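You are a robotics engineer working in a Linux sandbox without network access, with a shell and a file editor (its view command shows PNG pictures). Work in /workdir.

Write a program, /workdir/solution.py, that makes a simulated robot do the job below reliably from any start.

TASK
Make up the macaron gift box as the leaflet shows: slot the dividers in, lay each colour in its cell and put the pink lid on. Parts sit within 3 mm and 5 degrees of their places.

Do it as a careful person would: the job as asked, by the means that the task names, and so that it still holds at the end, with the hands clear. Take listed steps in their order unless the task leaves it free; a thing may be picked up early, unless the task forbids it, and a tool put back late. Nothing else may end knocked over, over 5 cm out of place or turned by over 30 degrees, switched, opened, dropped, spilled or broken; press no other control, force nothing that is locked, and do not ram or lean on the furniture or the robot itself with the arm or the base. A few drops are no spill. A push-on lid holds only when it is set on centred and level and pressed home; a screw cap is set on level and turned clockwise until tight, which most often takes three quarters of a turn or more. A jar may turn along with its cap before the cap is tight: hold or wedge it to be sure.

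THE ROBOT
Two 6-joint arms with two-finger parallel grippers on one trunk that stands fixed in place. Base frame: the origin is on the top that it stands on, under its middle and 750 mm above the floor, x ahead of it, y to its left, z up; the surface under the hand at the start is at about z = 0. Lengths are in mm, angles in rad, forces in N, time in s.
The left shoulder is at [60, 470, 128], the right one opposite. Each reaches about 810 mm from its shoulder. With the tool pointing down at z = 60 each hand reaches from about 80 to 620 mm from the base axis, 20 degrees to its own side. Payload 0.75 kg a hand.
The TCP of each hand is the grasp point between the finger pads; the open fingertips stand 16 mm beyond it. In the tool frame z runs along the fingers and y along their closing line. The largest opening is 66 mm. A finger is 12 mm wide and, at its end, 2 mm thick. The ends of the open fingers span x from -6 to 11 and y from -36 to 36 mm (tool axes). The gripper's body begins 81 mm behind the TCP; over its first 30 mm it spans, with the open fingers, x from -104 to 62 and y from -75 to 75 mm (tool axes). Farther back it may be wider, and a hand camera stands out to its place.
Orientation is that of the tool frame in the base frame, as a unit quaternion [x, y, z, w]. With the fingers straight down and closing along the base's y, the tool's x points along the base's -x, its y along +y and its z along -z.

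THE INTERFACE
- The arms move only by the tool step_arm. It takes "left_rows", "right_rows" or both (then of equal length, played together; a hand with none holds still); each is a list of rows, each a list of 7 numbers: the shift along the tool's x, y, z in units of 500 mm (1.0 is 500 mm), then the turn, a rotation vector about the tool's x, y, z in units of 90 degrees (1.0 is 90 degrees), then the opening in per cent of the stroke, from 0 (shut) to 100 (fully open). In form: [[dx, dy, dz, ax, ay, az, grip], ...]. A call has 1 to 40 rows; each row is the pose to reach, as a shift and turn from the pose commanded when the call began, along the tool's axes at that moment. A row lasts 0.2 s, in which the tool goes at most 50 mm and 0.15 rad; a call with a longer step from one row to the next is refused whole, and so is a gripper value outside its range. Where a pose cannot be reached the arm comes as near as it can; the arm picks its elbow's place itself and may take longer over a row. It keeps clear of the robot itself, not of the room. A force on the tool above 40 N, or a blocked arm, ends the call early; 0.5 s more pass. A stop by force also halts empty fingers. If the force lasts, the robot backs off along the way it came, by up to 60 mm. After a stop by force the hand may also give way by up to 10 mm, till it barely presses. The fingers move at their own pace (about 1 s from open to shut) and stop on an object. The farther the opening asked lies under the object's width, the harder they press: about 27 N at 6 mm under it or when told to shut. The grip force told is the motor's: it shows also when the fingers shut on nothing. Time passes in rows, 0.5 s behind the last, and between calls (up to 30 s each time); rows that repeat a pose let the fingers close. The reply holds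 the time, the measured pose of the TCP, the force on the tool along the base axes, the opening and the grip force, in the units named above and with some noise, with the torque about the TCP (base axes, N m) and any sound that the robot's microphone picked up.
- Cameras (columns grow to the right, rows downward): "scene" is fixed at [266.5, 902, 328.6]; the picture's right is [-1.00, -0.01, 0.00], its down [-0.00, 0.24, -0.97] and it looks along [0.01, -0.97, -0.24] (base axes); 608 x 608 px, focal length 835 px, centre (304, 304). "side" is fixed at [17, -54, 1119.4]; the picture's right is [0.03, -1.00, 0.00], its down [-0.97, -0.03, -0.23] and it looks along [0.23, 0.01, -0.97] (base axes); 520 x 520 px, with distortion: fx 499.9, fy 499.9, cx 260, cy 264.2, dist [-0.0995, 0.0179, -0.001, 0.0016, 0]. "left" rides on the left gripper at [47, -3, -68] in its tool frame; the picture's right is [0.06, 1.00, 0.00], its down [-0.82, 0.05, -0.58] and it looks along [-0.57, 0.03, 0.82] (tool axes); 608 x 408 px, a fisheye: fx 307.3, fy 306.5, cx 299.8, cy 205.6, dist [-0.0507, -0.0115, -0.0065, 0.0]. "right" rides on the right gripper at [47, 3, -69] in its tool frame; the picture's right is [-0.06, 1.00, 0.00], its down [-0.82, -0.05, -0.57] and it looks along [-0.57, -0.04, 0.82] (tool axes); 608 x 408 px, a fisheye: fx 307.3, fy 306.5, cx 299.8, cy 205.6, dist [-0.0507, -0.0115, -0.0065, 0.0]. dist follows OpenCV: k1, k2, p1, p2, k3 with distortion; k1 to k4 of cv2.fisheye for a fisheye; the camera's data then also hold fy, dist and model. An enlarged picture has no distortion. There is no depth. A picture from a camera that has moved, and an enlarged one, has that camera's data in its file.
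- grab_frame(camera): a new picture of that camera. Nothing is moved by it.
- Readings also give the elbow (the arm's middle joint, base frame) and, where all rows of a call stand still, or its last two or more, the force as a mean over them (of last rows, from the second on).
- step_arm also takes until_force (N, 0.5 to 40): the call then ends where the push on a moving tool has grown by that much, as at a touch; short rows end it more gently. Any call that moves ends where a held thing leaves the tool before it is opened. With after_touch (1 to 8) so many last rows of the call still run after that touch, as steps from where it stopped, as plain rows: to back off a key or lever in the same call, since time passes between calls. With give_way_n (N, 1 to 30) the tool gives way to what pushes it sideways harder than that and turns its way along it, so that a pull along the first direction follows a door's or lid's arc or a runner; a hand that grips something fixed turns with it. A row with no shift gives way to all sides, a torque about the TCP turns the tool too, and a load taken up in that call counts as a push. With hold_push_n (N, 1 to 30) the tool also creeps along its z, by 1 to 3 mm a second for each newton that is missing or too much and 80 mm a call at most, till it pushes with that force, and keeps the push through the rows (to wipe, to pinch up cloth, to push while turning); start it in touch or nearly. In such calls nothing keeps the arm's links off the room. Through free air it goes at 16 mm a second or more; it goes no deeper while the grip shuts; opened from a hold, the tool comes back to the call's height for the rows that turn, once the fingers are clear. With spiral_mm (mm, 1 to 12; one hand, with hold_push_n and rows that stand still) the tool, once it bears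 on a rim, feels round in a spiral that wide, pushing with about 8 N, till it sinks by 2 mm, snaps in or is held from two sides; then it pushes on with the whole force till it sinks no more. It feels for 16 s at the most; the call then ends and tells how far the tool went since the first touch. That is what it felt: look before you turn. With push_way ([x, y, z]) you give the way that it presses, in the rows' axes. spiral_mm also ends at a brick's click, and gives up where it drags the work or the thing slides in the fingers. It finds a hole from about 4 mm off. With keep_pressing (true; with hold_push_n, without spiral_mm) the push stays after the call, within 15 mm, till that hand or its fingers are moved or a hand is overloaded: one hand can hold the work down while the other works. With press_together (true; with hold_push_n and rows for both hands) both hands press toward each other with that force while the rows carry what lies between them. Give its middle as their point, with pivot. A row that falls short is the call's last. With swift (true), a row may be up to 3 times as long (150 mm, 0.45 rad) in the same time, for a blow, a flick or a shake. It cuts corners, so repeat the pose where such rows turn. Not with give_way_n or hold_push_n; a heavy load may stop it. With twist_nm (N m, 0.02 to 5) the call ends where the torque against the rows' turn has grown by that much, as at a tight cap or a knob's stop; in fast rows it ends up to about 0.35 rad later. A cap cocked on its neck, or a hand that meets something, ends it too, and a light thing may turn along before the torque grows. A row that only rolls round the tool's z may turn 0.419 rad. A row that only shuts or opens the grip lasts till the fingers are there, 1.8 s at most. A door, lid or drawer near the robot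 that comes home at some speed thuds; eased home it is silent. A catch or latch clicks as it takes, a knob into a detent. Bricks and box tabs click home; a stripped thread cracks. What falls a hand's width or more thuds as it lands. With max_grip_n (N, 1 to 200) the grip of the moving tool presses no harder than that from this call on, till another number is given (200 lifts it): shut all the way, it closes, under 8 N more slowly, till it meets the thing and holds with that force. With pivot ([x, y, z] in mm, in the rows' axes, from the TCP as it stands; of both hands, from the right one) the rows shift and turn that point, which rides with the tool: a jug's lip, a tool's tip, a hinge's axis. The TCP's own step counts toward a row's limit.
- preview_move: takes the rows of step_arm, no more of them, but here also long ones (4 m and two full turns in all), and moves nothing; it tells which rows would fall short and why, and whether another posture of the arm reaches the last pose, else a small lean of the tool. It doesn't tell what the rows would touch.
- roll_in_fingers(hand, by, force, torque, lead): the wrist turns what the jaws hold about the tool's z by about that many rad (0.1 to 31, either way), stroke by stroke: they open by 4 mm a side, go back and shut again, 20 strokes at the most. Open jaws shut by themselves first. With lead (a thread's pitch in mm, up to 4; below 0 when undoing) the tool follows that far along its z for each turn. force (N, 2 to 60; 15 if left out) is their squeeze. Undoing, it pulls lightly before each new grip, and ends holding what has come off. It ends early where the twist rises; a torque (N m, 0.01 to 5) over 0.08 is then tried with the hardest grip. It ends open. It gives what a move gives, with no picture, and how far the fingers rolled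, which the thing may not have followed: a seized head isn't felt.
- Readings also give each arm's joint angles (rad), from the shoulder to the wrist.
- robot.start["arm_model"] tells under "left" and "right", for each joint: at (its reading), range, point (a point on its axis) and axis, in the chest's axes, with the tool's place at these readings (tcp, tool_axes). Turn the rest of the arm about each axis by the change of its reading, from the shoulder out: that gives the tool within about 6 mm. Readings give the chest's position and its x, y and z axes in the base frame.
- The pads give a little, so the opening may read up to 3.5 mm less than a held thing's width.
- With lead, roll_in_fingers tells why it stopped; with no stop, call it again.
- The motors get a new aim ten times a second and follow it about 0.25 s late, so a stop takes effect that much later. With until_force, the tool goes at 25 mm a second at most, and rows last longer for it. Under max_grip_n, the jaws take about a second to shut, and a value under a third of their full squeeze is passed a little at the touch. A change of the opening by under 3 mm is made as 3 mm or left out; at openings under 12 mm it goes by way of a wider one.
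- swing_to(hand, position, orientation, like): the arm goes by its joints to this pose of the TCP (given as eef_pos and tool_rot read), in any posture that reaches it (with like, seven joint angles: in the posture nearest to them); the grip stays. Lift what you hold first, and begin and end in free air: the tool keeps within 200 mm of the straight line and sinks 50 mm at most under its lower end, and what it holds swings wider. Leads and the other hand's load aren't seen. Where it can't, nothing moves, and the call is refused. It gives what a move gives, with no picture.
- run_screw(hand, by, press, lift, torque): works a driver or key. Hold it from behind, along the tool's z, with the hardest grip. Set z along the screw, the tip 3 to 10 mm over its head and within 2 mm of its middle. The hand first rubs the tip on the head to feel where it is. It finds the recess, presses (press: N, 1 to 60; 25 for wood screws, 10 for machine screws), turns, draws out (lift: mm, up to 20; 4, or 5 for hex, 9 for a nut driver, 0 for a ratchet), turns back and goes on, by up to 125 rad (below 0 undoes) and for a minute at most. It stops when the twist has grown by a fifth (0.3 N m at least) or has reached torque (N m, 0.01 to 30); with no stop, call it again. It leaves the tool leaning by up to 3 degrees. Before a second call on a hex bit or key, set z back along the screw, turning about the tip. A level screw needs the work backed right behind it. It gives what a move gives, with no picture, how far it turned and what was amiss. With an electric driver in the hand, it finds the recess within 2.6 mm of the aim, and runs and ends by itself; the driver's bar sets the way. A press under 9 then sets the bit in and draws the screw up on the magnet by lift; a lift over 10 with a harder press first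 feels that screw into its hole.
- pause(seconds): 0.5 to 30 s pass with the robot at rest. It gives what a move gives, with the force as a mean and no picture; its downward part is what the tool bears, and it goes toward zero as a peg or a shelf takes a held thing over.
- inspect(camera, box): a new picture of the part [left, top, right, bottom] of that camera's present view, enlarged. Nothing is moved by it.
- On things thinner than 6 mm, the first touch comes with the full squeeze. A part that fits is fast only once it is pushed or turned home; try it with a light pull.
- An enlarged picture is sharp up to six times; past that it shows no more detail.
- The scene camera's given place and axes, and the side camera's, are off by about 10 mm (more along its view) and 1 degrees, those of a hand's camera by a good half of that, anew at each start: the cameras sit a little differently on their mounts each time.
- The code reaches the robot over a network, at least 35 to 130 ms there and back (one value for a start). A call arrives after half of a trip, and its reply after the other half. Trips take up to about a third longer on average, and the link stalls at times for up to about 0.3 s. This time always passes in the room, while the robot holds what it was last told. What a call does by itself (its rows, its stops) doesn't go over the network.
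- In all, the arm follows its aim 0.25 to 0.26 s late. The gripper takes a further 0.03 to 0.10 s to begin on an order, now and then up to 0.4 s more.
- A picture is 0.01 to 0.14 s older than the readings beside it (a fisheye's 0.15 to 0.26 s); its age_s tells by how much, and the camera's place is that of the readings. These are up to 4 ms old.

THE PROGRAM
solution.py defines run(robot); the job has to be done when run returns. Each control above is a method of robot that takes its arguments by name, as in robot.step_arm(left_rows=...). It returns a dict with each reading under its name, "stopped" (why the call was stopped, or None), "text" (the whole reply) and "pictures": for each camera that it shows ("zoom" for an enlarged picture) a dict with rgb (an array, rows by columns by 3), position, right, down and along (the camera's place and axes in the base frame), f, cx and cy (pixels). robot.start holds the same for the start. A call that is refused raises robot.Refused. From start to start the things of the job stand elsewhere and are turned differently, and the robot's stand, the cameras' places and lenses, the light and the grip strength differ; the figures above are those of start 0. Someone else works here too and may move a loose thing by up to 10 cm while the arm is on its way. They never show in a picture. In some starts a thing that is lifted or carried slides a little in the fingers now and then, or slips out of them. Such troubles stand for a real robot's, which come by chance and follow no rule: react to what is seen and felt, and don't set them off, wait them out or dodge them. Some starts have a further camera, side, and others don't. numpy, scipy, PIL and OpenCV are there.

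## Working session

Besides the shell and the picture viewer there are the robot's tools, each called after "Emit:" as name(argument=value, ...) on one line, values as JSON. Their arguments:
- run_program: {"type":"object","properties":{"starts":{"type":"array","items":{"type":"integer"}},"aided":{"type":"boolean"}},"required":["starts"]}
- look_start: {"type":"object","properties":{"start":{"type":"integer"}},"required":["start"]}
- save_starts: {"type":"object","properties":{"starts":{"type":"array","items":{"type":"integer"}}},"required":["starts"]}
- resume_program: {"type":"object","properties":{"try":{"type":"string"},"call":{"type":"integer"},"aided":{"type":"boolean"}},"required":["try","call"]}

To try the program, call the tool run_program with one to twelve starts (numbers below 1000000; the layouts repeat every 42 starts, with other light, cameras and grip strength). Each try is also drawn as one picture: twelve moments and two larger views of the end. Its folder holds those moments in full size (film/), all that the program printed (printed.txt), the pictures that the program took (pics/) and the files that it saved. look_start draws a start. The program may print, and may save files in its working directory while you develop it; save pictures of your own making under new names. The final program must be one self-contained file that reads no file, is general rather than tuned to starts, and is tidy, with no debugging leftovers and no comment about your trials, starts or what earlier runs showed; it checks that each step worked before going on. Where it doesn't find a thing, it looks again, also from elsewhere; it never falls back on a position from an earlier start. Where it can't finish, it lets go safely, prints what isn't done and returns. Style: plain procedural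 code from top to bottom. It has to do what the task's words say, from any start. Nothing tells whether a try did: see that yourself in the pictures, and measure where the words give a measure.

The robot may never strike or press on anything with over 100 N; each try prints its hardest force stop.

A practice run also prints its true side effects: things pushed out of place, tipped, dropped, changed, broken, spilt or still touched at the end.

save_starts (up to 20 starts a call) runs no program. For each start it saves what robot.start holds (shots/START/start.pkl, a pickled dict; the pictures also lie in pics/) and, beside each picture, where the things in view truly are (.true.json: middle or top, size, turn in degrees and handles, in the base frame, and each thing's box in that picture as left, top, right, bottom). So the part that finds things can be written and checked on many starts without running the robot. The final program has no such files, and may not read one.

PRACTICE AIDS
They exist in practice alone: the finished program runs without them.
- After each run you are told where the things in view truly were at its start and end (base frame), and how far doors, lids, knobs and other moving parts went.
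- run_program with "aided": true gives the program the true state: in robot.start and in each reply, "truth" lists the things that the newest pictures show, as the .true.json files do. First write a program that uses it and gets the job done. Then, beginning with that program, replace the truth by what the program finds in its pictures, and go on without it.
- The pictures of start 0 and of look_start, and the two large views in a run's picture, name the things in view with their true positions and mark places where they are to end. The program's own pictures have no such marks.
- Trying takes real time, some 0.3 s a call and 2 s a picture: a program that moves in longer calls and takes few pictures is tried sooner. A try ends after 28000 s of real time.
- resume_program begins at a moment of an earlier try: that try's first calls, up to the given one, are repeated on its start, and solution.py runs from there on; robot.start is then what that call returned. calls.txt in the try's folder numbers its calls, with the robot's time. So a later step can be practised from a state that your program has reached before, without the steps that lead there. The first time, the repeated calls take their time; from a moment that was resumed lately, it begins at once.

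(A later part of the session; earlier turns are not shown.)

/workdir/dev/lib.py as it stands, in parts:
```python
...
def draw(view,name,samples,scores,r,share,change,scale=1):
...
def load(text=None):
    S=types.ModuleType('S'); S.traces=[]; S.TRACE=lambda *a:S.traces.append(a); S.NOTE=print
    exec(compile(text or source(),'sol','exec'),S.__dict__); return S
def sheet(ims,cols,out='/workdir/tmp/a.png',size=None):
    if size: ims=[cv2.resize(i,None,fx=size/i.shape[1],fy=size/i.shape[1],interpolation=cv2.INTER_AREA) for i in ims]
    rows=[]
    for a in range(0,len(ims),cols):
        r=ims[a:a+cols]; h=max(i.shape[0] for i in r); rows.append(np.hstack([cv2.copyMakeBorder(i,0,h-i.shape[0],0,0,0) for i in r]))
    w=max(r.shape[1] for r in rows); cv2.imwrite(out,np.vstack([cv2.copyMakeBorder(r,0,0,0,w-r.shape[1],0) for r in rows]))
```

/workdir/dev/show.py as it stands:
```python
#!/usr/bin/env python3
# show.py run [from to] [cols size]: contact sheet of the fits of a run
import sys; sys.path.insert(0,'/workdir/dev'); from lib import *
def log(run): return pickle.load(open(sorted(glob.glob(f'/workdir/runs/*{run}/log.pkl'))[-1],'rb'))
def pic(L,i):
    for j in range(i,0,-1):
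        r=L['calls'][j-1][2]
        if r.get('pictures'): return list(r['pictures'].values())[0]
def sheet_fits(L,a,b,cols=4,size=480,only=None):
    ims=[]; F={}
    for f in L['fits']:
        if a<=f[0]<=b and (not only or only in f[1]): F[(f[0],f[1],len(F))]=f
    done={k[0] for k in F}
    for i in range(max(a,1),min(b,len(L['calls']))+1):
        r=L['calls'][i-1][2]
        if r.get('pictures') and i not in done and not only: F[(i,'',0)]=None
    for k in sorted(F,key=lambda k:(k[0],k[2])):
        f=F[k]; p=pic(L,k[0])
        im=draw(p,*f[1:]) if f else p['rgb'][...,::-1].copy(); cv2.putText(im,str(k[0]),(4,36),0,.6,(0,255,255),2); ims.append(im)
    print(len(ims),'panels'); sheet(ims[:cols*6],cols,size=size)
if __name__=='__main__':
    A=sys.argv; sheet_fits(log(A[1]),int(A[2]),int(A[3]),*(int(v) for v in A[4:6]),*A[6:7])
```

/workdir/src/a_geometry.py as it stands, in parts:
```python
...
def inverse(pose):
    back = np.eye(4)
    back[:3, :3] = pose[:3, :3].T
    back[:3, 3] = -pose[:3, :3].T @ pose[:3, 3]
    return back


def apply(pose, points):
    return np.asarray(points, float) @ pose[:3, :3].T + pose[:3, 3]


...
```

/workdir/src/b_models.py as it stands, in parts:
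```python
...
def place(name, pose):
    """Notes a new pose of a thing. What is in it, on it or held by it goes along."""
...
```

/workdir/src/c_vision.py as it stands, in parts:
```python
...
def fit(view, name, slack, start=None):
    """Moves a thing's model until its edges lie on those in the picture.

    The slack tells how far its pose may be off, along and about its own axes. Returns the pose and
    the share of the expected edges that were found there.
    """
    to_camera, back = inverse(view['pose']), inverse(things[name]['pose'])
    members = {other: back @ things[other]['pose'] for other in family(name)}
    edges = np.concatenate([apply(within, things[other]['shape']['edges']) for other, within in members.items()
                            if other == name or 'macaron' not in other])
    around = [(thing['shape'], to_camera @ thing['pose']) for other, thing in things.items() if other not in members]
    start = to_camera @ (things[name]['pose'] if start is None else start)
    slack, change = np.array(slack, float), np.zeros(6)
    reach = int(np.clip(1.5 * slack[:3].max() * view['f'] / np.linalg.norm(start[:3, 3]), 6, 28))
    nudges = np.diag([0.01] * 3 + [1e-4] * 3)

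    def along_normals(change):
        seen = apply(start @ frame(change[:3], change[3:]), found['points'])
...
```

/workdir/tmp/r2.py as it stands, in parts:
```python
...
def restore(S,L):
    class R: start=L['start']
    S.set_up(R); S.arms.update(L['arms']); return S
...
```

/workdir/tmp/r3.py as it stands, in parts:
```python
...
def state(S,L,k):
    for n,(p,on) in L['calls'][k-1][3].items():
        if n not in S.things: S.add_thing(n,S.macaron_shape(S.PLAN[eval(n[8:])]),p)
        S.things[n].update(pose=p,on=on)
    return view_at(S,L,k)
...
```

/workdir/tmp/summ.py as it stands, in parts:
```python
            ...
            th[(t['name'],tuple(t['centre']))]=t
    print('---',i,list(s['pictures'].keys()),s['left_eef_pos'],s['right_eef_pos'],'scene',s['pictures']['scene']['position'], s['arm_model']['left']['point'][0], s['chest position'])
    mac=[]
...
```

View /workdir/runs/016_start0/film.png

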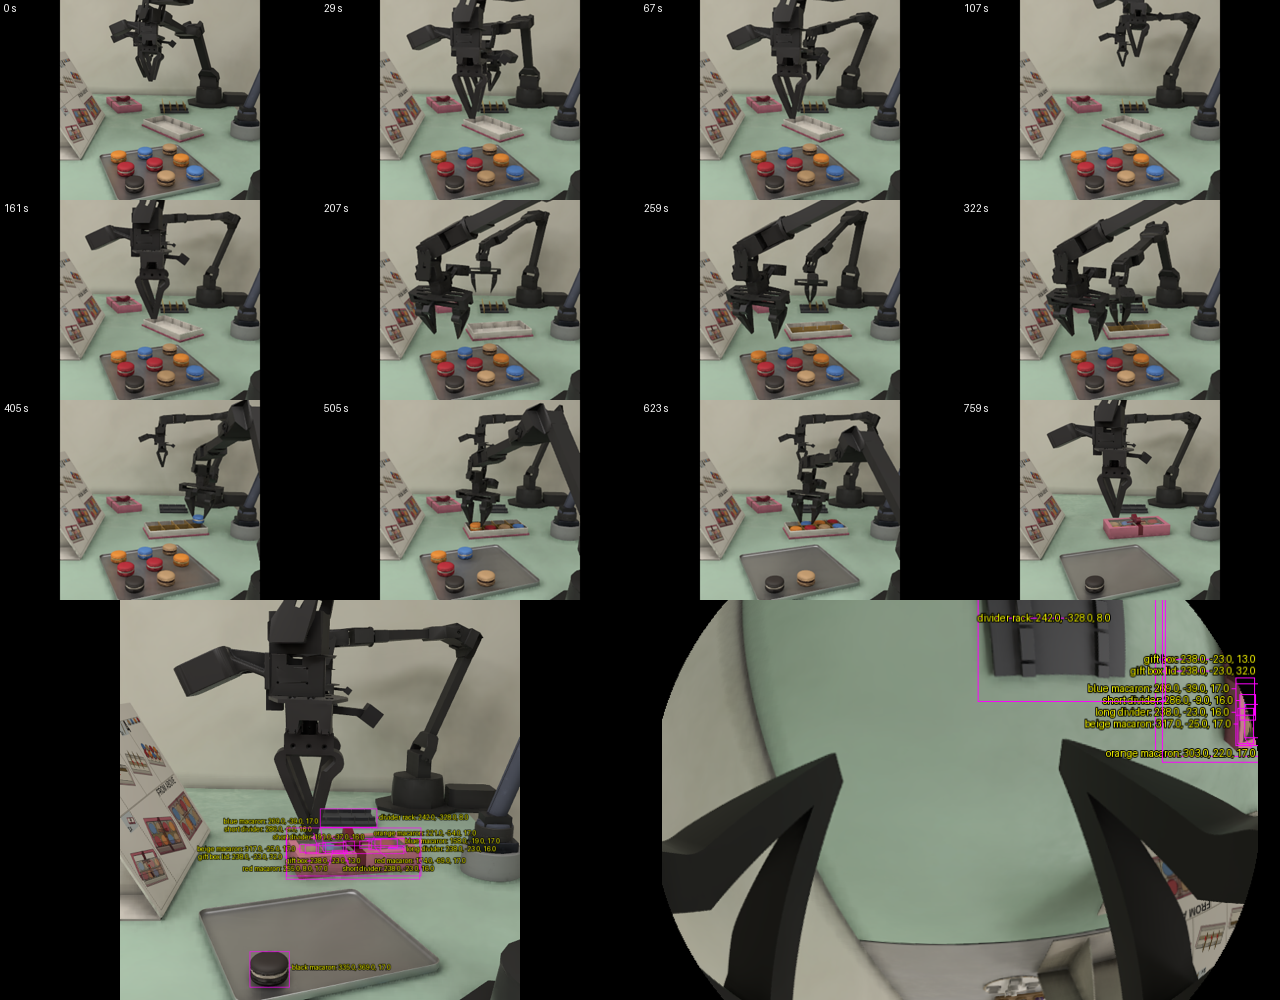

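```bash
cd /workdir && ls runs/016_start0 runs/016_start0/film; cat runs/016_start0/printed.txt; tail -3 runs/016_start0/calls.txt | cut -c1-300; for s in 0 1; do grep -E 'again|left at|release|lies|take|box move|cpu|no post|cut| lid ' runs/016_start$s/notes.txt | cut -c1-110; done
```

```text
runs/016_start0:
calls.txt
film
film.png
log.pkl
notes.txt
pics
printed.txt
solution.py

runs/016_start0/film:
00_0s.png
01_29s.png
02_67s.png
03_107s.png
04_161s.png
05_207s.png
06_259s.png
07_322s.png
08_405s.png
09_505s.png
10_623s.png
11_759s.png
True
True
True
412 752.1 s step_arm
413 753.4 s step_arm
414 759.3 s step_arm
[44] box move right [244.06 -36.32   0.36] [220. -10.  -0.] 15.0 541.778955933135
[52] take box 2.3 [ 0.36 -0.32 -0.38]
[72] take long divider 0.8 [-0.35 -1.07 -1.26]
[90] left at [ 1.11 -0.7 ]
[102] take short divider 1 0.8 [0.68 0.74 1.29]
[123] left at [0.51 0.22]
[135] take short divider 2 0.8 [-0.07  0.21  1.17]
[153] left at [0.04 0.47]
[166] take short divider 3 0.8 [ 0.88 -0.39  0.18]
[184] left at [-0.47 -0.11]
[194] take macaron (-75, 25) 39.5 [ 1.11 -2.02  1.73]
[206] release [-0.3  -0.48  2.09]
[211] lies [-0.65  0.    0.21]
[219] take macaron (-25, 25) 39.9 [-0.5   1.1  -0.44]
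[228] release [ 0.73 -0.63  2.96]
[233] lies [-1.12 -0.54  0.06]
[241] take macaron (25, 25) 39.5 [ 0.3  -1.15 -0.12]
[251] release [0.19 0.5  2.91]
[256] lies [ 0.2  -0.83  0.04]
[263] take macaron (75, 25) 39.5 [0.14 0.03 0.88]
[276] release [-0.18  0.15  1.37]
[281] lies [-0.25 -0.61  0.12]
[288] take macaron (-75, -25) 39.5 [ 0.43 -0.67  0.65]
[299] release [-0.1   0.28  1.83]
[304] lies [ 0.87 -1.96  0.23]
[312] take macaron (-25, -25) 39.5 [ 0.61 -0.76  0.53]
[323] release [0.13 0.23 2.97]
[328] lies [ 0.45 -0.9   0.04]
[335] take macaron (25, -25) 39.9 [-1.03  0.79  0.22]
[344] release [-0.04 -0.55  3.24]
[349] lies [-0.11  0.22  0.11]
[357] take macaron (75, -25) 39.9 [ 1.09 -0.99 -0.35]
[367] release [-1.05 -0.46  2.3 ]
[372] lies [-0.11  0.86  0.1 ]
[387] take lid 17.9 [ 0.05  0.38 -0.14]
[391] refine right lid 0.68 [-0.13  0.82  0.61  0.08  0.24 -0.09]
[392] refine left lid 0.78 [1.42 1.33 0.92 0.4  0.46 0.21]
[395] refine left lid 0.83 [-0.02  0.34  0.44  0.13 -0.11 -0.17]
[398] refine left lid 0.81 [ 0.02 -0.24 -0.17  0.07 -0.03 -0.03]
[400] refine left lid 0.85 [-0.38 -0.25 -0.21  0.    0.05 -0.  ]
[400] lid [ 0.36 -0.07 12.11  0.26 -0.15  0.07]
[402] refine left lid 0.77 [ 0.62  0.62  0.25 -0.21  0.05  0.19]
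[402] lid [ 0.91  0.68  0.85  0.07 -0.08  0.09]
[404] refine left lid 0.73 [-0.33 -0.55  0.13 -0.61  0.3  -0.07]
[404] lid [ 0.81  0.53  0.51 -0.07  0.01 -0.03]
[410] refine left lid 0.75 [-0.85 -0.33 -0.01  0.01  0.   -0.06]
[410] lid [-0.04  0.2   0.51 -0.05  0.01 -0.09]
[414] cpu 149
[44] box move right [439.7  -43.82   0.24] [220. -10.   0.] 15.0 541.8301831622542
[57] take box 2.0 [0.93 0.08 1.79]
[76] take long divider 0.8 [0.33 0.23 0.08]
[94] left at [ 0.35 -0.34]
[108] take short divider 1 0.8 [0.14 0.09 0.39]
[123] again [0.19 1.95]
[141] left at [0.49 1.12]
[154] take short divider 2 0.8 [ 0.35 -0.44 -0.74]
[172] left at [0.15 1.1 ]
[184] take short divider 3 0.8 [0.53 1.35 1.85]
[205] left at [-0.1   0.06]
[217] take macaron (-75, 25) 39.4 [0.75 0.55 0.06]
[229] release [-0.53 -0.12  2.04]
[234] lies [0.15 0.23 0.09]
[241] take macaron (-25, 25) 39.9 [-1.91  1.84  0.23]
[249] release [-0.21  0.44  2.31]
[254] lies [ 0.04 -0.33  0.03]
[261] take macaron (25, 25) 39.5 [0.05 0.37 0.94]
[269] release [-0.58 -0.42  2.73]
[274] lies [0.19 0.61 0.07]
[281] take macaron (75, 25) 39.5 [ 0.07 -0.48 -0.14]
[289] release [0.27 0.   2.76]
[294] lies [-0.53 -0.43  0.01]
[301] take macaron (-75, -25) 40.0 [-0.04 -1.22  3.27]
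[310] release [-0.    0.09  3.  ]
[315] lies [-0.45 -1.94  0.23]
[322] take macaron (-25, -25) 39.6 [ 0.5  -0.82  1.92]
[330] release [-0.3  -0.03  3.38]
[335] lies [-0.09  0.02  0.06]
[342] take macaron (25, -25) 39.3 [ 0.28  0.1  -0.26]
[355] release [0.94 0.68 3.76]
[360] lies [-0.89 -2.38  0.15]
[367] take macaron (75, -25) 39.4 [-2.    1.22  0.33]
[375] release [-0.36 -0.44  3.55]
[380] lies [-0.69  0.27  0.01]
[392] take lid 17.9 [-0.53  0.02  0.55]
[395] refine right lid 0.71 [-0.02  0.96 -2.7   0.25  0.16 -0.12]
[396] refine left lid 0.79 [-0.18  1.12 -1.18  0.51  0.17  0.09]
[399] refine left lid 0.81 [ 0.11 -0.03 -0.22 -0.07 -0.02 -0.02]
[402] refine left lid 0.78 [-0.01  0.08  0.19  0.05 -0.01  0.03]
[404] refine left lid 0.81 [-0.39 -0.18 -0.03 -0.04 -0.01  0.16]
[404] lid [ 0.55  1.07 13.21  0.03 -0.07  0.06]
[406] refine left lid 0.74 [ 0.15 -0.2  -0.25 -0.24  0.1  -0.08]
[406] lid [ 1.15  1.47  0.48 -0.07 -0.    0.06]
[408] refine left lid 0.74 [-0.05  0.06  0.31 -0.47  0.37  0.14]
[408] lid [ 1.48  1.89  0.72 -0.1  -0.02  0.12]
[413] refine left lid 0.77 [-1.14 -0.5  -0.19  0.02  0.02  0.03]
[413] lid [ 0.34  1.38  0.53 -0.08 -0.    0.15]
[417] cpu 145
```

```bash
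cd /workdir && python3 - <<'EOF'
import json,glob
ys=[]
for s in range(32):
    for f in sorted(glob.glob(f'shots/{s}/pics/*.true.json')):
        t=json.load(open(f)); b=[x for x in t['things'] if x['name']=='gift box']
        if b: ys.append((s,b[0]['yaw'],b[0]['centre'][:2])); break
print(ys); print(t.keys()); print({k for x in t['things'] for k in x})
EOF
ls tmp/*.png | head -40; python3 - <<'EOF'
import sys; sys.path.insert(0,'/workdir/dev'); from show import *
L=log('016_start0')
print([(i+1,a['camera']) for i,(n,a,r,_) in enumerate(L['calls'][:50]) if r.get('pictures') and 'camera' in a])
EOF
```

```text
[(0, 130.0, [252.0, -35.0]), (1, 111.0, [445.0, -43.0]), (2, 180.0, [344.0, -16.0]), (3, -162.0, [332.0, -12.0]), (4, 4.0, [266.0, -76.0]), (5, 87.0, [303.0, -23.0]), (6, -90.0, [395.0, -51.0]), (7, -16.0, [208.0, -128.0]), (8, 168.0, [238.0, -14.0]), (9, 94.0, [168.0, -48.0]), (10, -43.0, [183.0, -11.0]), (11, 19.0, [321.0, -34.0]), (12, -15.0, [386.0, 36.0]), (13, -89.0, [368.0, 40.0]), (14, 143.0, [261.0, -14.0]), (15, -70.0, [283.0, -2.0]), (16, -32.0, [238.0, -98.0]), (17, -34.0, [201.0, 6.0]), (18, 163.0, [210.0, -51.0]), (19, -165.0, [327.0, -10.0]), (20, -169.0, [284.0, -54.0]), (21, -115.0, [320.0, -66.0]), (22, -33.0, [350.0, -1.0]), (23, -98.0, [279.0, -40.0]), (24, 88.0, [307.0, -62.0]), (25, 87.0, [345.0, -72.0]), (26, 67.0, [388.0, -100.0]), (27, 136.0, [265.0, -41.0]), (28, -1.0, [391.0, 72.0]), (29, 93.0, [227.0, -93.0]), (30, -179.0, [252.0, -70.0]), (31, 127.0, [201.0, -68.0])]
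dict_keys(['time_s', 'things'])
{'yaw', 'box', 'foot_top_z', 'tilt', 'centre', 'size', 'name'}
tmp/a.png
tmp/b.png
tmp/m1.png
tmp/m2.png
tmp/m3.png
[(3, 'right'), (5, 'right'), (7, 'right'), (9, 'right'), (10, 'right'), (12, 'right'), (14, 'right'), (16, 'right'), (18, 'right'), (20, 'right'), (22, 'right'), (24, 'right'), (26, 'right'), (29, 'left'), (31, 'left'), (33, 'left'), (35, 'left'), (36, 'left'), (38, 'left'), (40, 'left'), (42, 'left'), (44, 'left'), (47, 'right')]
```

View /workdir/start0/pics/000_right.png

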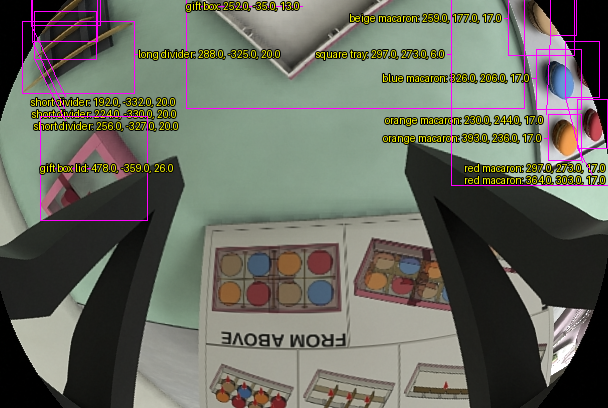

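```bash
cd /workdir && python3 - <<'EOF'
import sys; sys.path.insert(0,'/workdir/dev'); from show import *
import json
ims=[]
for s in (4,2,5,6):
    st=pickle.load(open(f'shots/{s}/start.pkl','rb')); t=json.load(open(f'shots/{s}/pics/000_scene.true.json'))
    l,tp,r,b=[x for x in t['things'] if x['name']=='gift box'][0]['box']; cx,cy=(l+r)//2,(tp+b)//2
    im=st['pictures']['scene']['rgb'][max(0,cy-60):cy+60,max(0,cx-120):cx+120,::-1]; ims.append(cv2.resize(im,(720,360),interpolation=cv2.INTER_CUBIC))
L=log('016_start0')
for k in (38,42):
    ims.append(cv2.resize(pic(L,k)['rgb'][:260,60:560,::-1],(720,374),interpolation=cv2.INTER_CUBIC))
sheet(ims,2)
EOF
```

```text
(no output)
```

View /workdir/tmp/a.png

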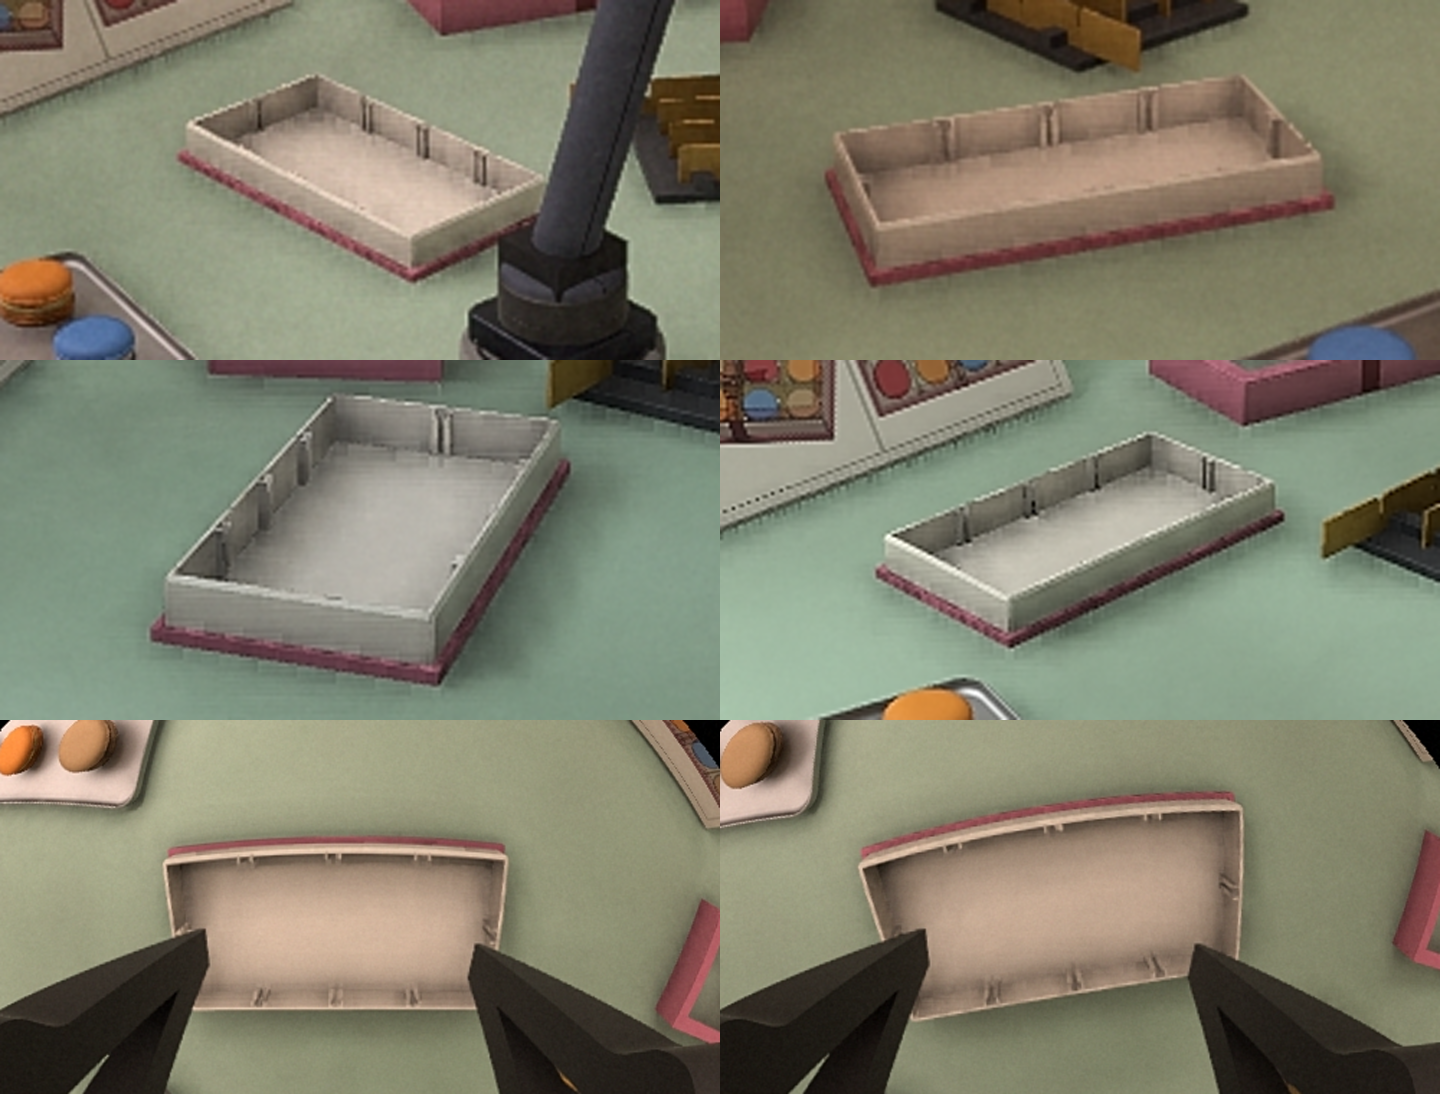

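```bash
cd /workdir && cat > tmp/t1.py <<'EOF'
import sys; sys.path.insert(0,'/workdir/tmp'); from r3 import *
S=load()
for run in ('016_start0','016_start1'):
  L=log(run)
  for n in L['notes']:
    if 'release' in n:
        k=int(n[1:n.index(']')]); box=L['calls'][k][3]['box'][0]; B=S.inverse(box)
        P=[S.apply(B@L['calls'][j][3]['left'][0],S.FINGERTIP) for j in range(k,k+5)]
        name=[a for a,(p,on) in L['calls'][k][3].items() if on=='left' and 'mac' in a] or [a for a in L['calls'][k][3] if 'mac' in a][-1:]
        c=np.r_[eval(name[0][8:]),0]
        y=(B@L['calls'][k][3]['left'][0])[:2,1]
        rest=[m[m.index(']')+2:] for m in L['notes'] if m.startswith(f'[{k+5}]') and ('box' in m or 'lies' in m)]
        print(run[-1],c[:2],'close',y.round(1),'tips',*[(p-c).round(1) for p in P[:4]],'|',rest[0][21:42],rest[1])
EOF
python3 tmp/t1.py; python3 dev/show.py 016_start1 348 360 3 600
```

```text
0 [-75  25] close [ 0.7 -0.7] tips [-0.5  0.1 22.4] [-0.3 -0.5 22.5] [-0.3 -0.9 22.4] [ 0.6 -0.5 46.9] | [ 0.24 -0.07  0.5   0 lies [-0.65  0.    0.21]
0 [-25  25] close [ 0.7 -0.7] tips [-0.5  0.3 22.2] [-0.   0.4 22. ] [ 0.   0.5 21.9] [ 1.   0.2 45.8] | [ 0.64  0.08  0.77  0 lies [-1.12 -0.54  0.06]
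0 [25 25] close [ 0.7 -0.7] tips [ 0.2 -0.4 21.3] [ 0.2 -0.4 21.3] [ 0.2 -0.4 21.3] [ 0.8  0.6 45.5] | [ 0.46 -0.1   0.34  0 lies [ 0.2  -0.83  0.04]
0 [75 25] close [ 0.7 -0.7] tips [-0.3 -0.5 21.7] [-0.3 -0.4 21.9] [-0.3 -0.3 22. ] [-0.5  0.3 45.2] | [ 0.64 -0.43  0.28  0 lies [-0.25 -0.61  0.12]
0 [-75 -25] close [ 0.7 -0.7] tips [-0.1 -0.6 21.4] [-0.1 -1.7 21.7] [-0.1 -1.7 21.8] [ 0.2 -2.7 46.2] | [0.27 0.95 0.4  0.16  lies [ 0.87 -1.96  0.23]
0 [-25 -25] close [ 0.7 -0.7] tips [-0.3 -0.6 22.5] [-0.3 -0.7 22.5] [-0.3 -0.8 22.5] [ 0.4  0.1 45.2] | [-0.    0.05  0.03 -0 lies [ 0.45 -0.9   0.04]
0 [ 25 -25] close [ 0.7 -0.7] tips [ 0.1  0.7 22.2] [ 0.2  0.6 23.6] [ 0.2  0.5 23.6] [ 1.3 -0.2 48.8] | [-0.22  0.17 -0.34 -0 lies [-0.11  0.22  0.11]
0 [ 75 -25] close [ 0.7 -0.7] tips [ 0.1  0.6 21.9] [ 0.1  1.1 19.9] [-0.   1.1 19.9] [ 0.8 -0.1 42.3] |  0.33  0.46 -0.31 -0. lies [-0.11  0.86  0.1 ]
1 [-75  25] close [ 0.7 -0.7] tips [ 0.1  0.2 24. ] [ 0.4 -1.2 24.2] [ 0.4 -1.2 24.3] [-0.2 -2.3 48.1] | [ 0.37 -0.4  -0.08  0 lies [0.15 0.23 0.09]
1 [-25  25] close [ 0.7 -0.7] tips [ 1.3  0.6 20.9] [ 1.4  1.4 19.8] [ 1.4  1.4 19.8] [ 1.5  1.  43.3] | [ 0.82  1.32  0.23  0 lies [ 0.04 -0.33  0.03]
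1 [25 25] close [ 0.7 -0.7] tips [ 0.5  1.1 22.2] [ 0.5  1.3 21.2] [ 0.5  1.3 21. ] [ 1.1  0.6 45.3] | [ 0.3   0.11  0.67  0 lies [0.19 0.61 0.07]
1 [75 25] close [ 0.7 -0.7] tips [-0.  -0.1 21. ] [-0.2  0.8 19.7] [-0.2  0.8 19.6] [-0.2  1.3 44.1] | [ 0.32  0.71  0.35  0 lies [-0.53 -0.43  0.01]
1 [-75 -25] close [ 0.7 -0.7] tips [ 0.1 -0.3 24.4] [ 0.1 -0.1 23.5] [ 0.1 -0.1 23.7] [ 0.6 -0.9 47.3] | [ 0.2   0.41  0.23  0 lies [-0.45 -1.94  0.23]
1 [-25 -25] close [ 0.7 -0.7] tips [-0.5 -0.7 24. ] [-0.6 -0.1 22.3] [-0.7  0.  22.1] [-0.4 -0.5 46.1] | [ 0.39 -0.98  0.43  0 lies [-0.09  0.02  0.06]
1 [ 25 -25] close [ 0.7 -0.7] tips [ 0.4 -0.4 22. ] [ 1.2 -0.7 22.5] [ 1.1 -0.8 22.6] [ 1.4 -0.7 45.2] | [ 0.28  0.35 -0.05 -0 lies [-0.89 -2.38  0.15]
1 [ 75 -25] close [ 0.7 -0.7] tips [ 1.9  2.3 23.2] [ 1.6  2.6 22. ] [ 1.5  2.5 21.8] [ 1.5  3.1 43.8] | [ 0.9   0.86  0.01 -0 lies [-0.69  0.27  0.01]
3 panels
```

View /workdir/tmp/a.png

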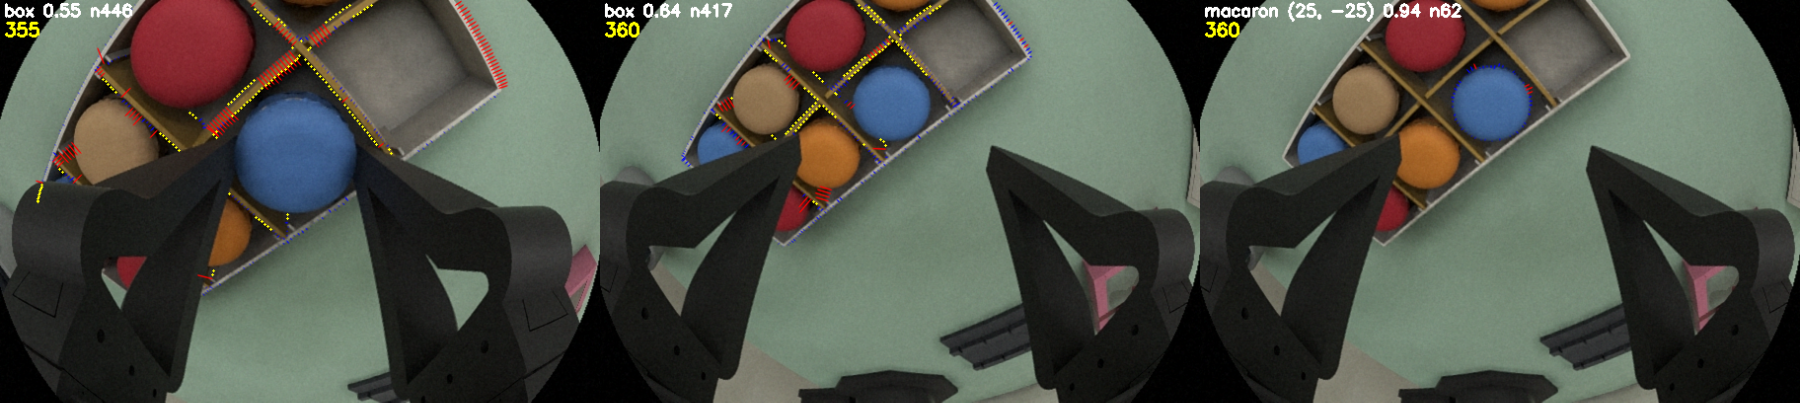

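```bash
cd /workdir && cat > tmp/t1.py <<'EOF'
import sys; sys.path.insert(0,'/workdir/tmp'); from r3 import *
ims=[]
for run,k in (('016_start1',355),('016_start0',367)):
    L=log(run); S=restore(load(),L); v=state(S,L,k); S.fit(v,'box',(3,3,1,.005,.005,.02))
    a=cv2.resize(v['rgb'][...,::-1],None,fx=2,fy=2,interpolation=cv2.INTER_CUBIC)
    ims+=[a[:520,120:1080],draw(*S.traces[-1],scale=2)[:520,120:1080]]
sheet(ims,2)
EOF
python3 tmp/t1.py; grep -E "^\[(34[89]|35[0-9]|360)\]" runs/016_start1/notes.txt
```

```text
[348] carry [-0.16  0.66  0.62  0.39  0.05  0.07] 39.3
[355] refine left box 0.55 [-0.38 -0.58 -0.01 -0.2  -0.04 -0.06]
[355] release [0.94 0.68 3.76]
[360] refine left box 0.64 [ 0.28  0.35 -0.05 -0.38 -0.05 -0.1 ]
[360] refine left macaron (25, -25) 0.94 [ 2.31  1.05  0.15 -0.   -0.    0.  ]
[360] lies [-0.89 -2.38  0.15]
[360] macaron (75, -25) 8 [[304.0, 316.0, 4.0], [628.0, -144.0, 4.0], [592.0, -224.0, 4.0], [608.0, -40.0, 4.0], [200.0, 652.0, 4.0]]
```

View /workdir/tmp/a.png

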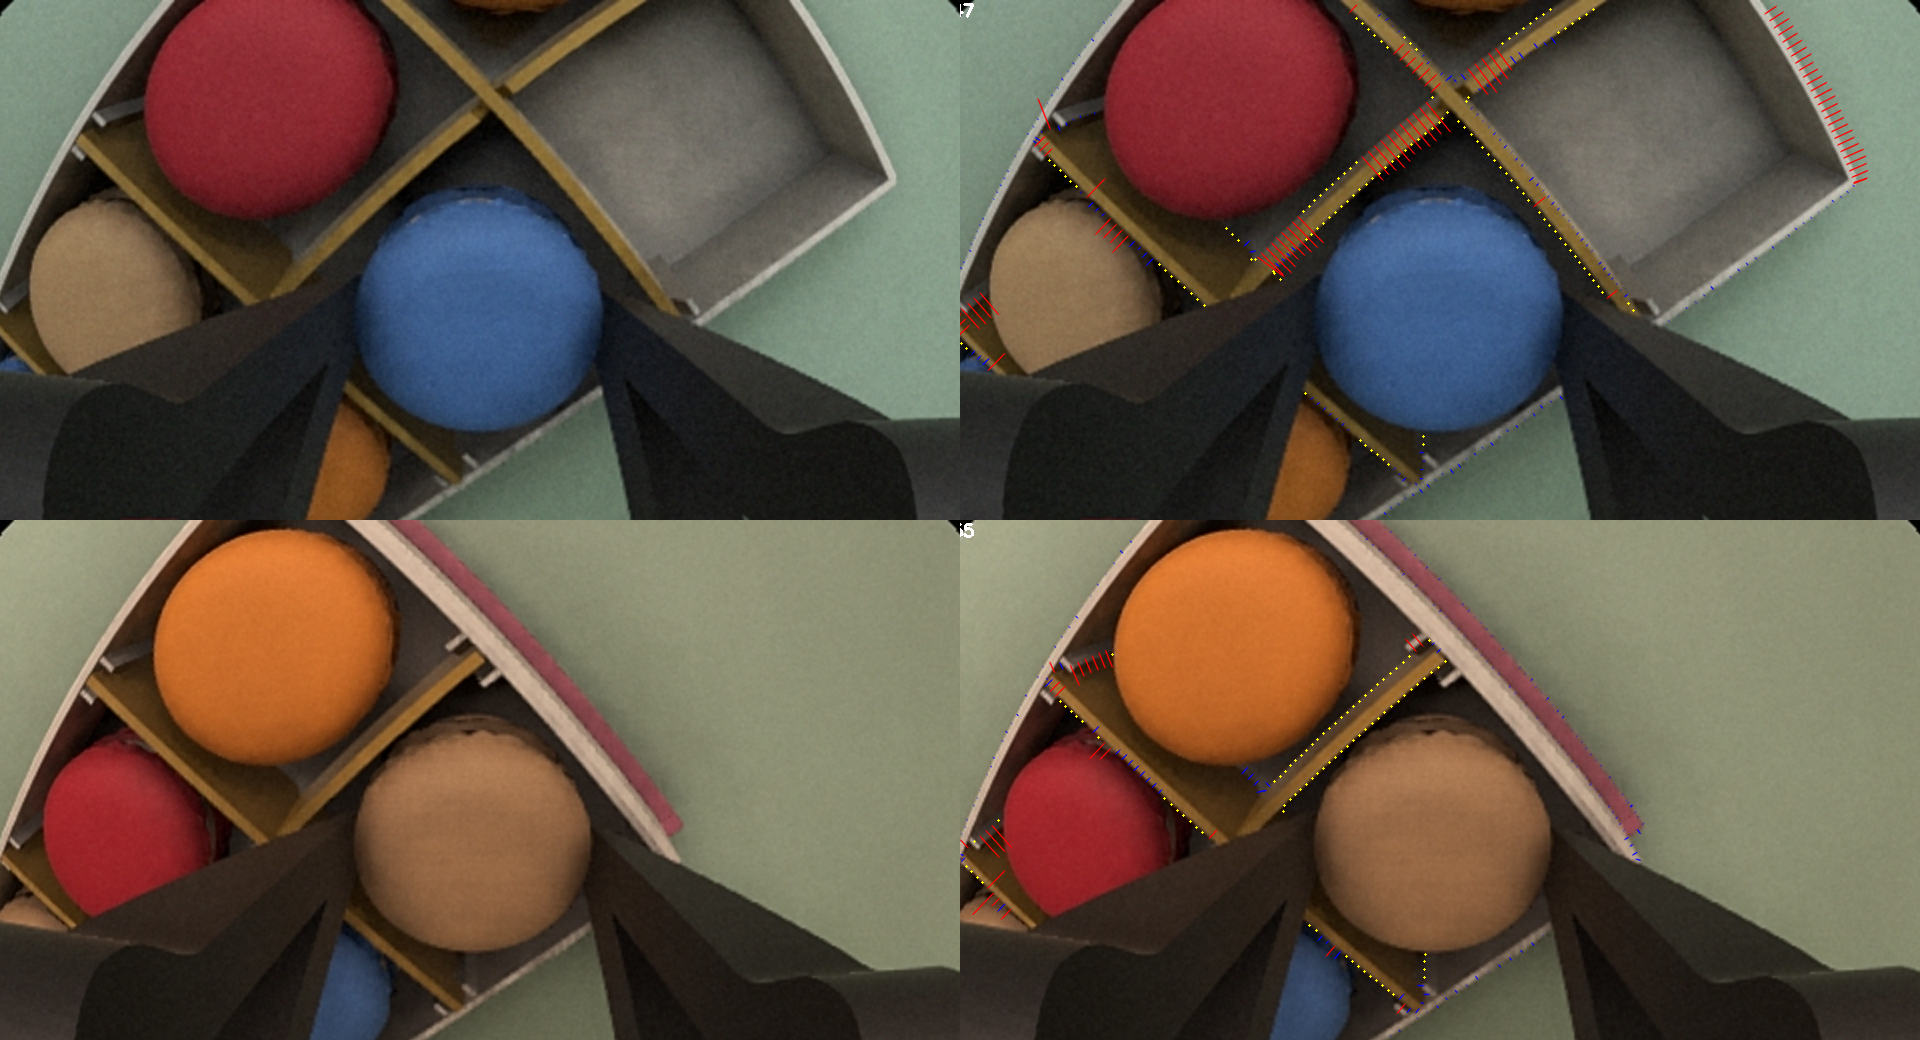

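```bash
cd /workdir && python3 - <<'EOF'
import sys; sys.path.insert(0,'/workdir/tmp'); from ed import *
sub('c_vision.py',"if other == name or 'macaron' not in other])","if other == name or name != 'box'])")
EOF
cat > tmp/t1.py <<'EOF'
import sys; sys.path.insert(0,'/workdir/tmp'); from r3 import *
for run in ('016_start0','016_start1'):
  L=log(run); S=restore(load(),L); S.NOTE=lambda *a:0
  for n in L['notes']:
    if 'release' in n:
        k=int(n[1:n.index(']')]); ks=sorted({f[0] for f in L['fits'] if f[1]=='box' and f[0]<=k+5})[-4:]
        out=[]; ref=None
        for j in ks:
            v=state(S,L,j); name=[a for a in L['calls'][j-1][3] if 'mac' in a][-1]
            p,s=S.fit(v,'box',(3,3,2,.01,.01,.02)); S.place('box',p); ref=p if ref is None else ref
            q,t=S.fit(v,name,(3,3,3,.001,.001,.001) if j!=ks[-1] else (3,3,.3,.001,.001,.001))
            out.append('%.2f %s m%s'%(s,(S.inverse(ref)@p)[:3,3].round(1),(S.apply(S.inverse(p),q[:3,3])-np.r_[eval(name[8:]),4]).round(1)))
        print(run[-1],name[8:],*out[1:],sep=' | ')
EOF
python3 tmp/t1.py
```

```text
0 | (-75, 25) | 0.99 [-0.1  0.5 -0.5] m[-1.1 -1.8 33.6] | 0.99 [-0.2  0.3  0.2] m[-0.3  0.6  2.2] | 0.99 [0.  0.3 0.7] m[-0.8  0.1  0.1]
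0 | (-25, 25) | 0.97 [-0.3 -0.2 -0.2] m[-0.5  1.1 31.4] | 0.95 [-0.1 -0.1 -0.4] m[-1.3 -0.3  2.5] | 0.99 [ 0.6 -0.   0.1] m[-1.4 -0.5  0. ]
0 | (25, 25) | 0.98 [-0.3  0.  -0.3] m[-0.2 -1.7 33.8] | 0.98 [-0.4  0.2 -0.4] m[-0.1 -0.5  3.1] | 0.99 [ 0.1  0.  -0.2] m[-0.1 -0.9  0.2]
0 | (75, 25) | 0.98 [-0.1  0.3 -0.3] m[-0.  -0.8 32.9] | 0.96 [-0.3  0.5 -0.1] m[ 0.1 -0.2  1.2] | 0.99 [0.3 0.  0.1] m[-0.2 -0.8  0.1]
0 | (-75, -25) | 0.99 [-0.5  1.5  0.6] m[-0.  -1.2 32. ] | 1.00 [-0.5  1.7  0.6] m[ 0.6 -1.8  1.3] | 1.00 [0.3 1.1 0.9] m[ 0.3 -2.2  0.1]
0 | (-25, -25) | 0.98 [-0.1 -0.6 -0.4] m[ 1.2 -0.5 32.5] | 1.00 [-0.4 -0.2 -0.3] m[ 0.2 -0.4  2.7] | 1.00 [-0.1  0.1  0.1] m[ 0.1 -0.9  0. ]
0 | (25, -25) | 1.00 [0.1 0.3 0.2] m[-1.6  0.1 32.7] | 0.96 [-0.1  0.3  0.2] m[-0.4  0.4  3.6] | 0.99 [0.2 0.5 0.1] m[-0.7  0.2  0.1]
0 | (75, -25) | 0.97 [-0.5  1.2  0.5] m[ 0.5  1.4 25.6] | 0.97 [-0.5  0.   0.5] m[0.2 1.  2.3] | 1.00 [-0.1  0.5  0.1] m[-0.3  0.8  0.1]
1 | (-75, 25) | 0.99 [-0.6  0.  -0.3] m[ 1.  -0.3 29. ] | 0.99 [-0.7  0.3 -0.2] m[0.4 0.3 2.4] | 1.00 [-0.  -0.  -0.2] m[-0.   0.1  0.1]
1 | (-25, 25) | 0.98 [-0.1  0.2 -0.4] m[ 0.2 -0.8 32.5] | 0.99 [-0.3  0.1 -0.1] m[-0.2 -0.3  2.3] | 0.99 [0.4 1.5 0.2] m[-0.3 -0.5  0.1]
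1 | (25, 25) | 0.99 [-0.1  0.3 -0.2] m[ 0.4 -2.2 33.2] | 1.00 [-0.4  0.3 -0.2] m[-0.4  0.6  3. ] | 0.99 [-0.2  0.4  0.5] m[-0.3  0.4  0.1]
1 | (75, 25) | 0.97 [-0.6  0.1 -0.5] m[ 1.   0.5 29.8] | 0.96 [-0.7 -0.1 -0.3] m[-0.3 -0.3  3.1] | 0.98 [-0.3  0.7 -0.1] m[-0.7 -0.5  0.1]
1 | (-75, -25) | 0.99 [-0.1  0.2  0.5] m[-0.3 -0.6 33. ] | 0.98 [-0.1  0.1  0.9] m[-0.6 -0.9  2. ] | 1.00 [-0.1  0.2  0.8] m[-0.5 -2.   0.2]
1 | (-25, -25) | 1.00 [ 0.2  0.1 -0.2] m[-0.3 -1.4 30.4] | 0.99 [ 0.6  0.3 -0.2] m[-0.7  0.4  3.7] | 1.00 [ 0.2 -0.4  0.4] m[-0.2 -0.   0. ]
1 | (25, -25) | 0.97 [-0.2 -0.3 -0.2] m[-0.9 -1.3 33.9] | 0.95 [-0.1 -0.9 -0. ] m[-1.  -0.8  3.4] | 1.00 [ 0.2  0.1 -0.1] m[-1.5 -2.4  0.2]
1 | (75, -25) | 0.98 [-0.4 -0.2  0.1] m[-0.6 -1.6 34.3] | 0.97 [-0.7 -0.3  0.2] m[-0.2  0.5  3.7] | 0.99 [ 0.2  0.6 -0. ] m[-0.9  0.   0. ]
```

```bash
cd /workdir && python3 - <<'EOF'
import sys; sys.path.insert(0,'/workdir/dev'); from show import *
import re,collections
for run in ('016_start0','016_start1'):
    L=log(run); C=collections.Counter()
    for i,(n,a,r,_) in enumerate(L['calls']):
        t=r.get('text','')
        for line in t.split('\n'):
            if not re.match(r'(left|right|chest|clock)',line): C[re.sub(r'[-\d.]+','#',line)[:150]]+=1
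    print(C.most_common(12))
    for i in range(len(L['calls'])-18,len(L['calls'])-6):
        n,a,r,_=L['calls'][i]
        if 'right_force' in r: print(i+1,r['right_eef_pos'],r['right_force'],r['right_finger_gap'],r['right_grasp_force'])
print(L['calls'][405][2].keys())
EOF
```

```text
[('taken', 94), ('# times; it has an f, cx and cy of its own', 24)]
399 [233.3, -17.1, 67.1] [1.3, 0.7, 1.3] 17.9 27.4
401 [233.3, -17.0, 55.6] [0.4, -0.1, 3.0] 17.9 26.9
403 [233.4, -17.0, 55.2] [-1.5, -0.5, 16.3] 17.9 27.0
405 [238.2, -16.8, 52.6] [1.8, 0.4, 9.8] 35.3 0.1
406 [238.2, -16.8, 52.6] [2.4, 1.0, 10.0] 35.7 0.1
407 [238.2, -16.8, 52.6] [1.0, 0.7, 8.1] 35.7 0.1
408 [237.5, -17.1, 76.3] [-1.1, 0.2, -2.2] 36.1 0.2
[('taken', 97), ('# times; it has an f, cx and cy of its own', 29)]
400 [237.3, -11.7, 85.1] [-0.3, 0.0, -2.0] 17.9 32.6
403 [237.7, -9.9, 70.7] [0.5, 0.8, 0.1] 17.9 33.2
405 [237.8, -9.3, 58.2] [0.8, 1.3, 6.0] 17.9 33.2
407 [237.8, -9.3, 58.2] [-0.4, -1.6, 15.8] 17.9 33.3
409 [240.2, -9.3, 51.7] [0.8, 0.2, 7.5] 35.8 0.2
410 [240.2, -9.3, 51.6] [0.2, 0.8, 6.3] 35.8 0.2
411 [240.9, -9.3, 74.4] [-0.6, -0.3, -2.2] 35.9 0.0
dict_keys(['stopped', 'text', '2.43 times; it has an f, cx and cy of its own', 'pictures'])
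```

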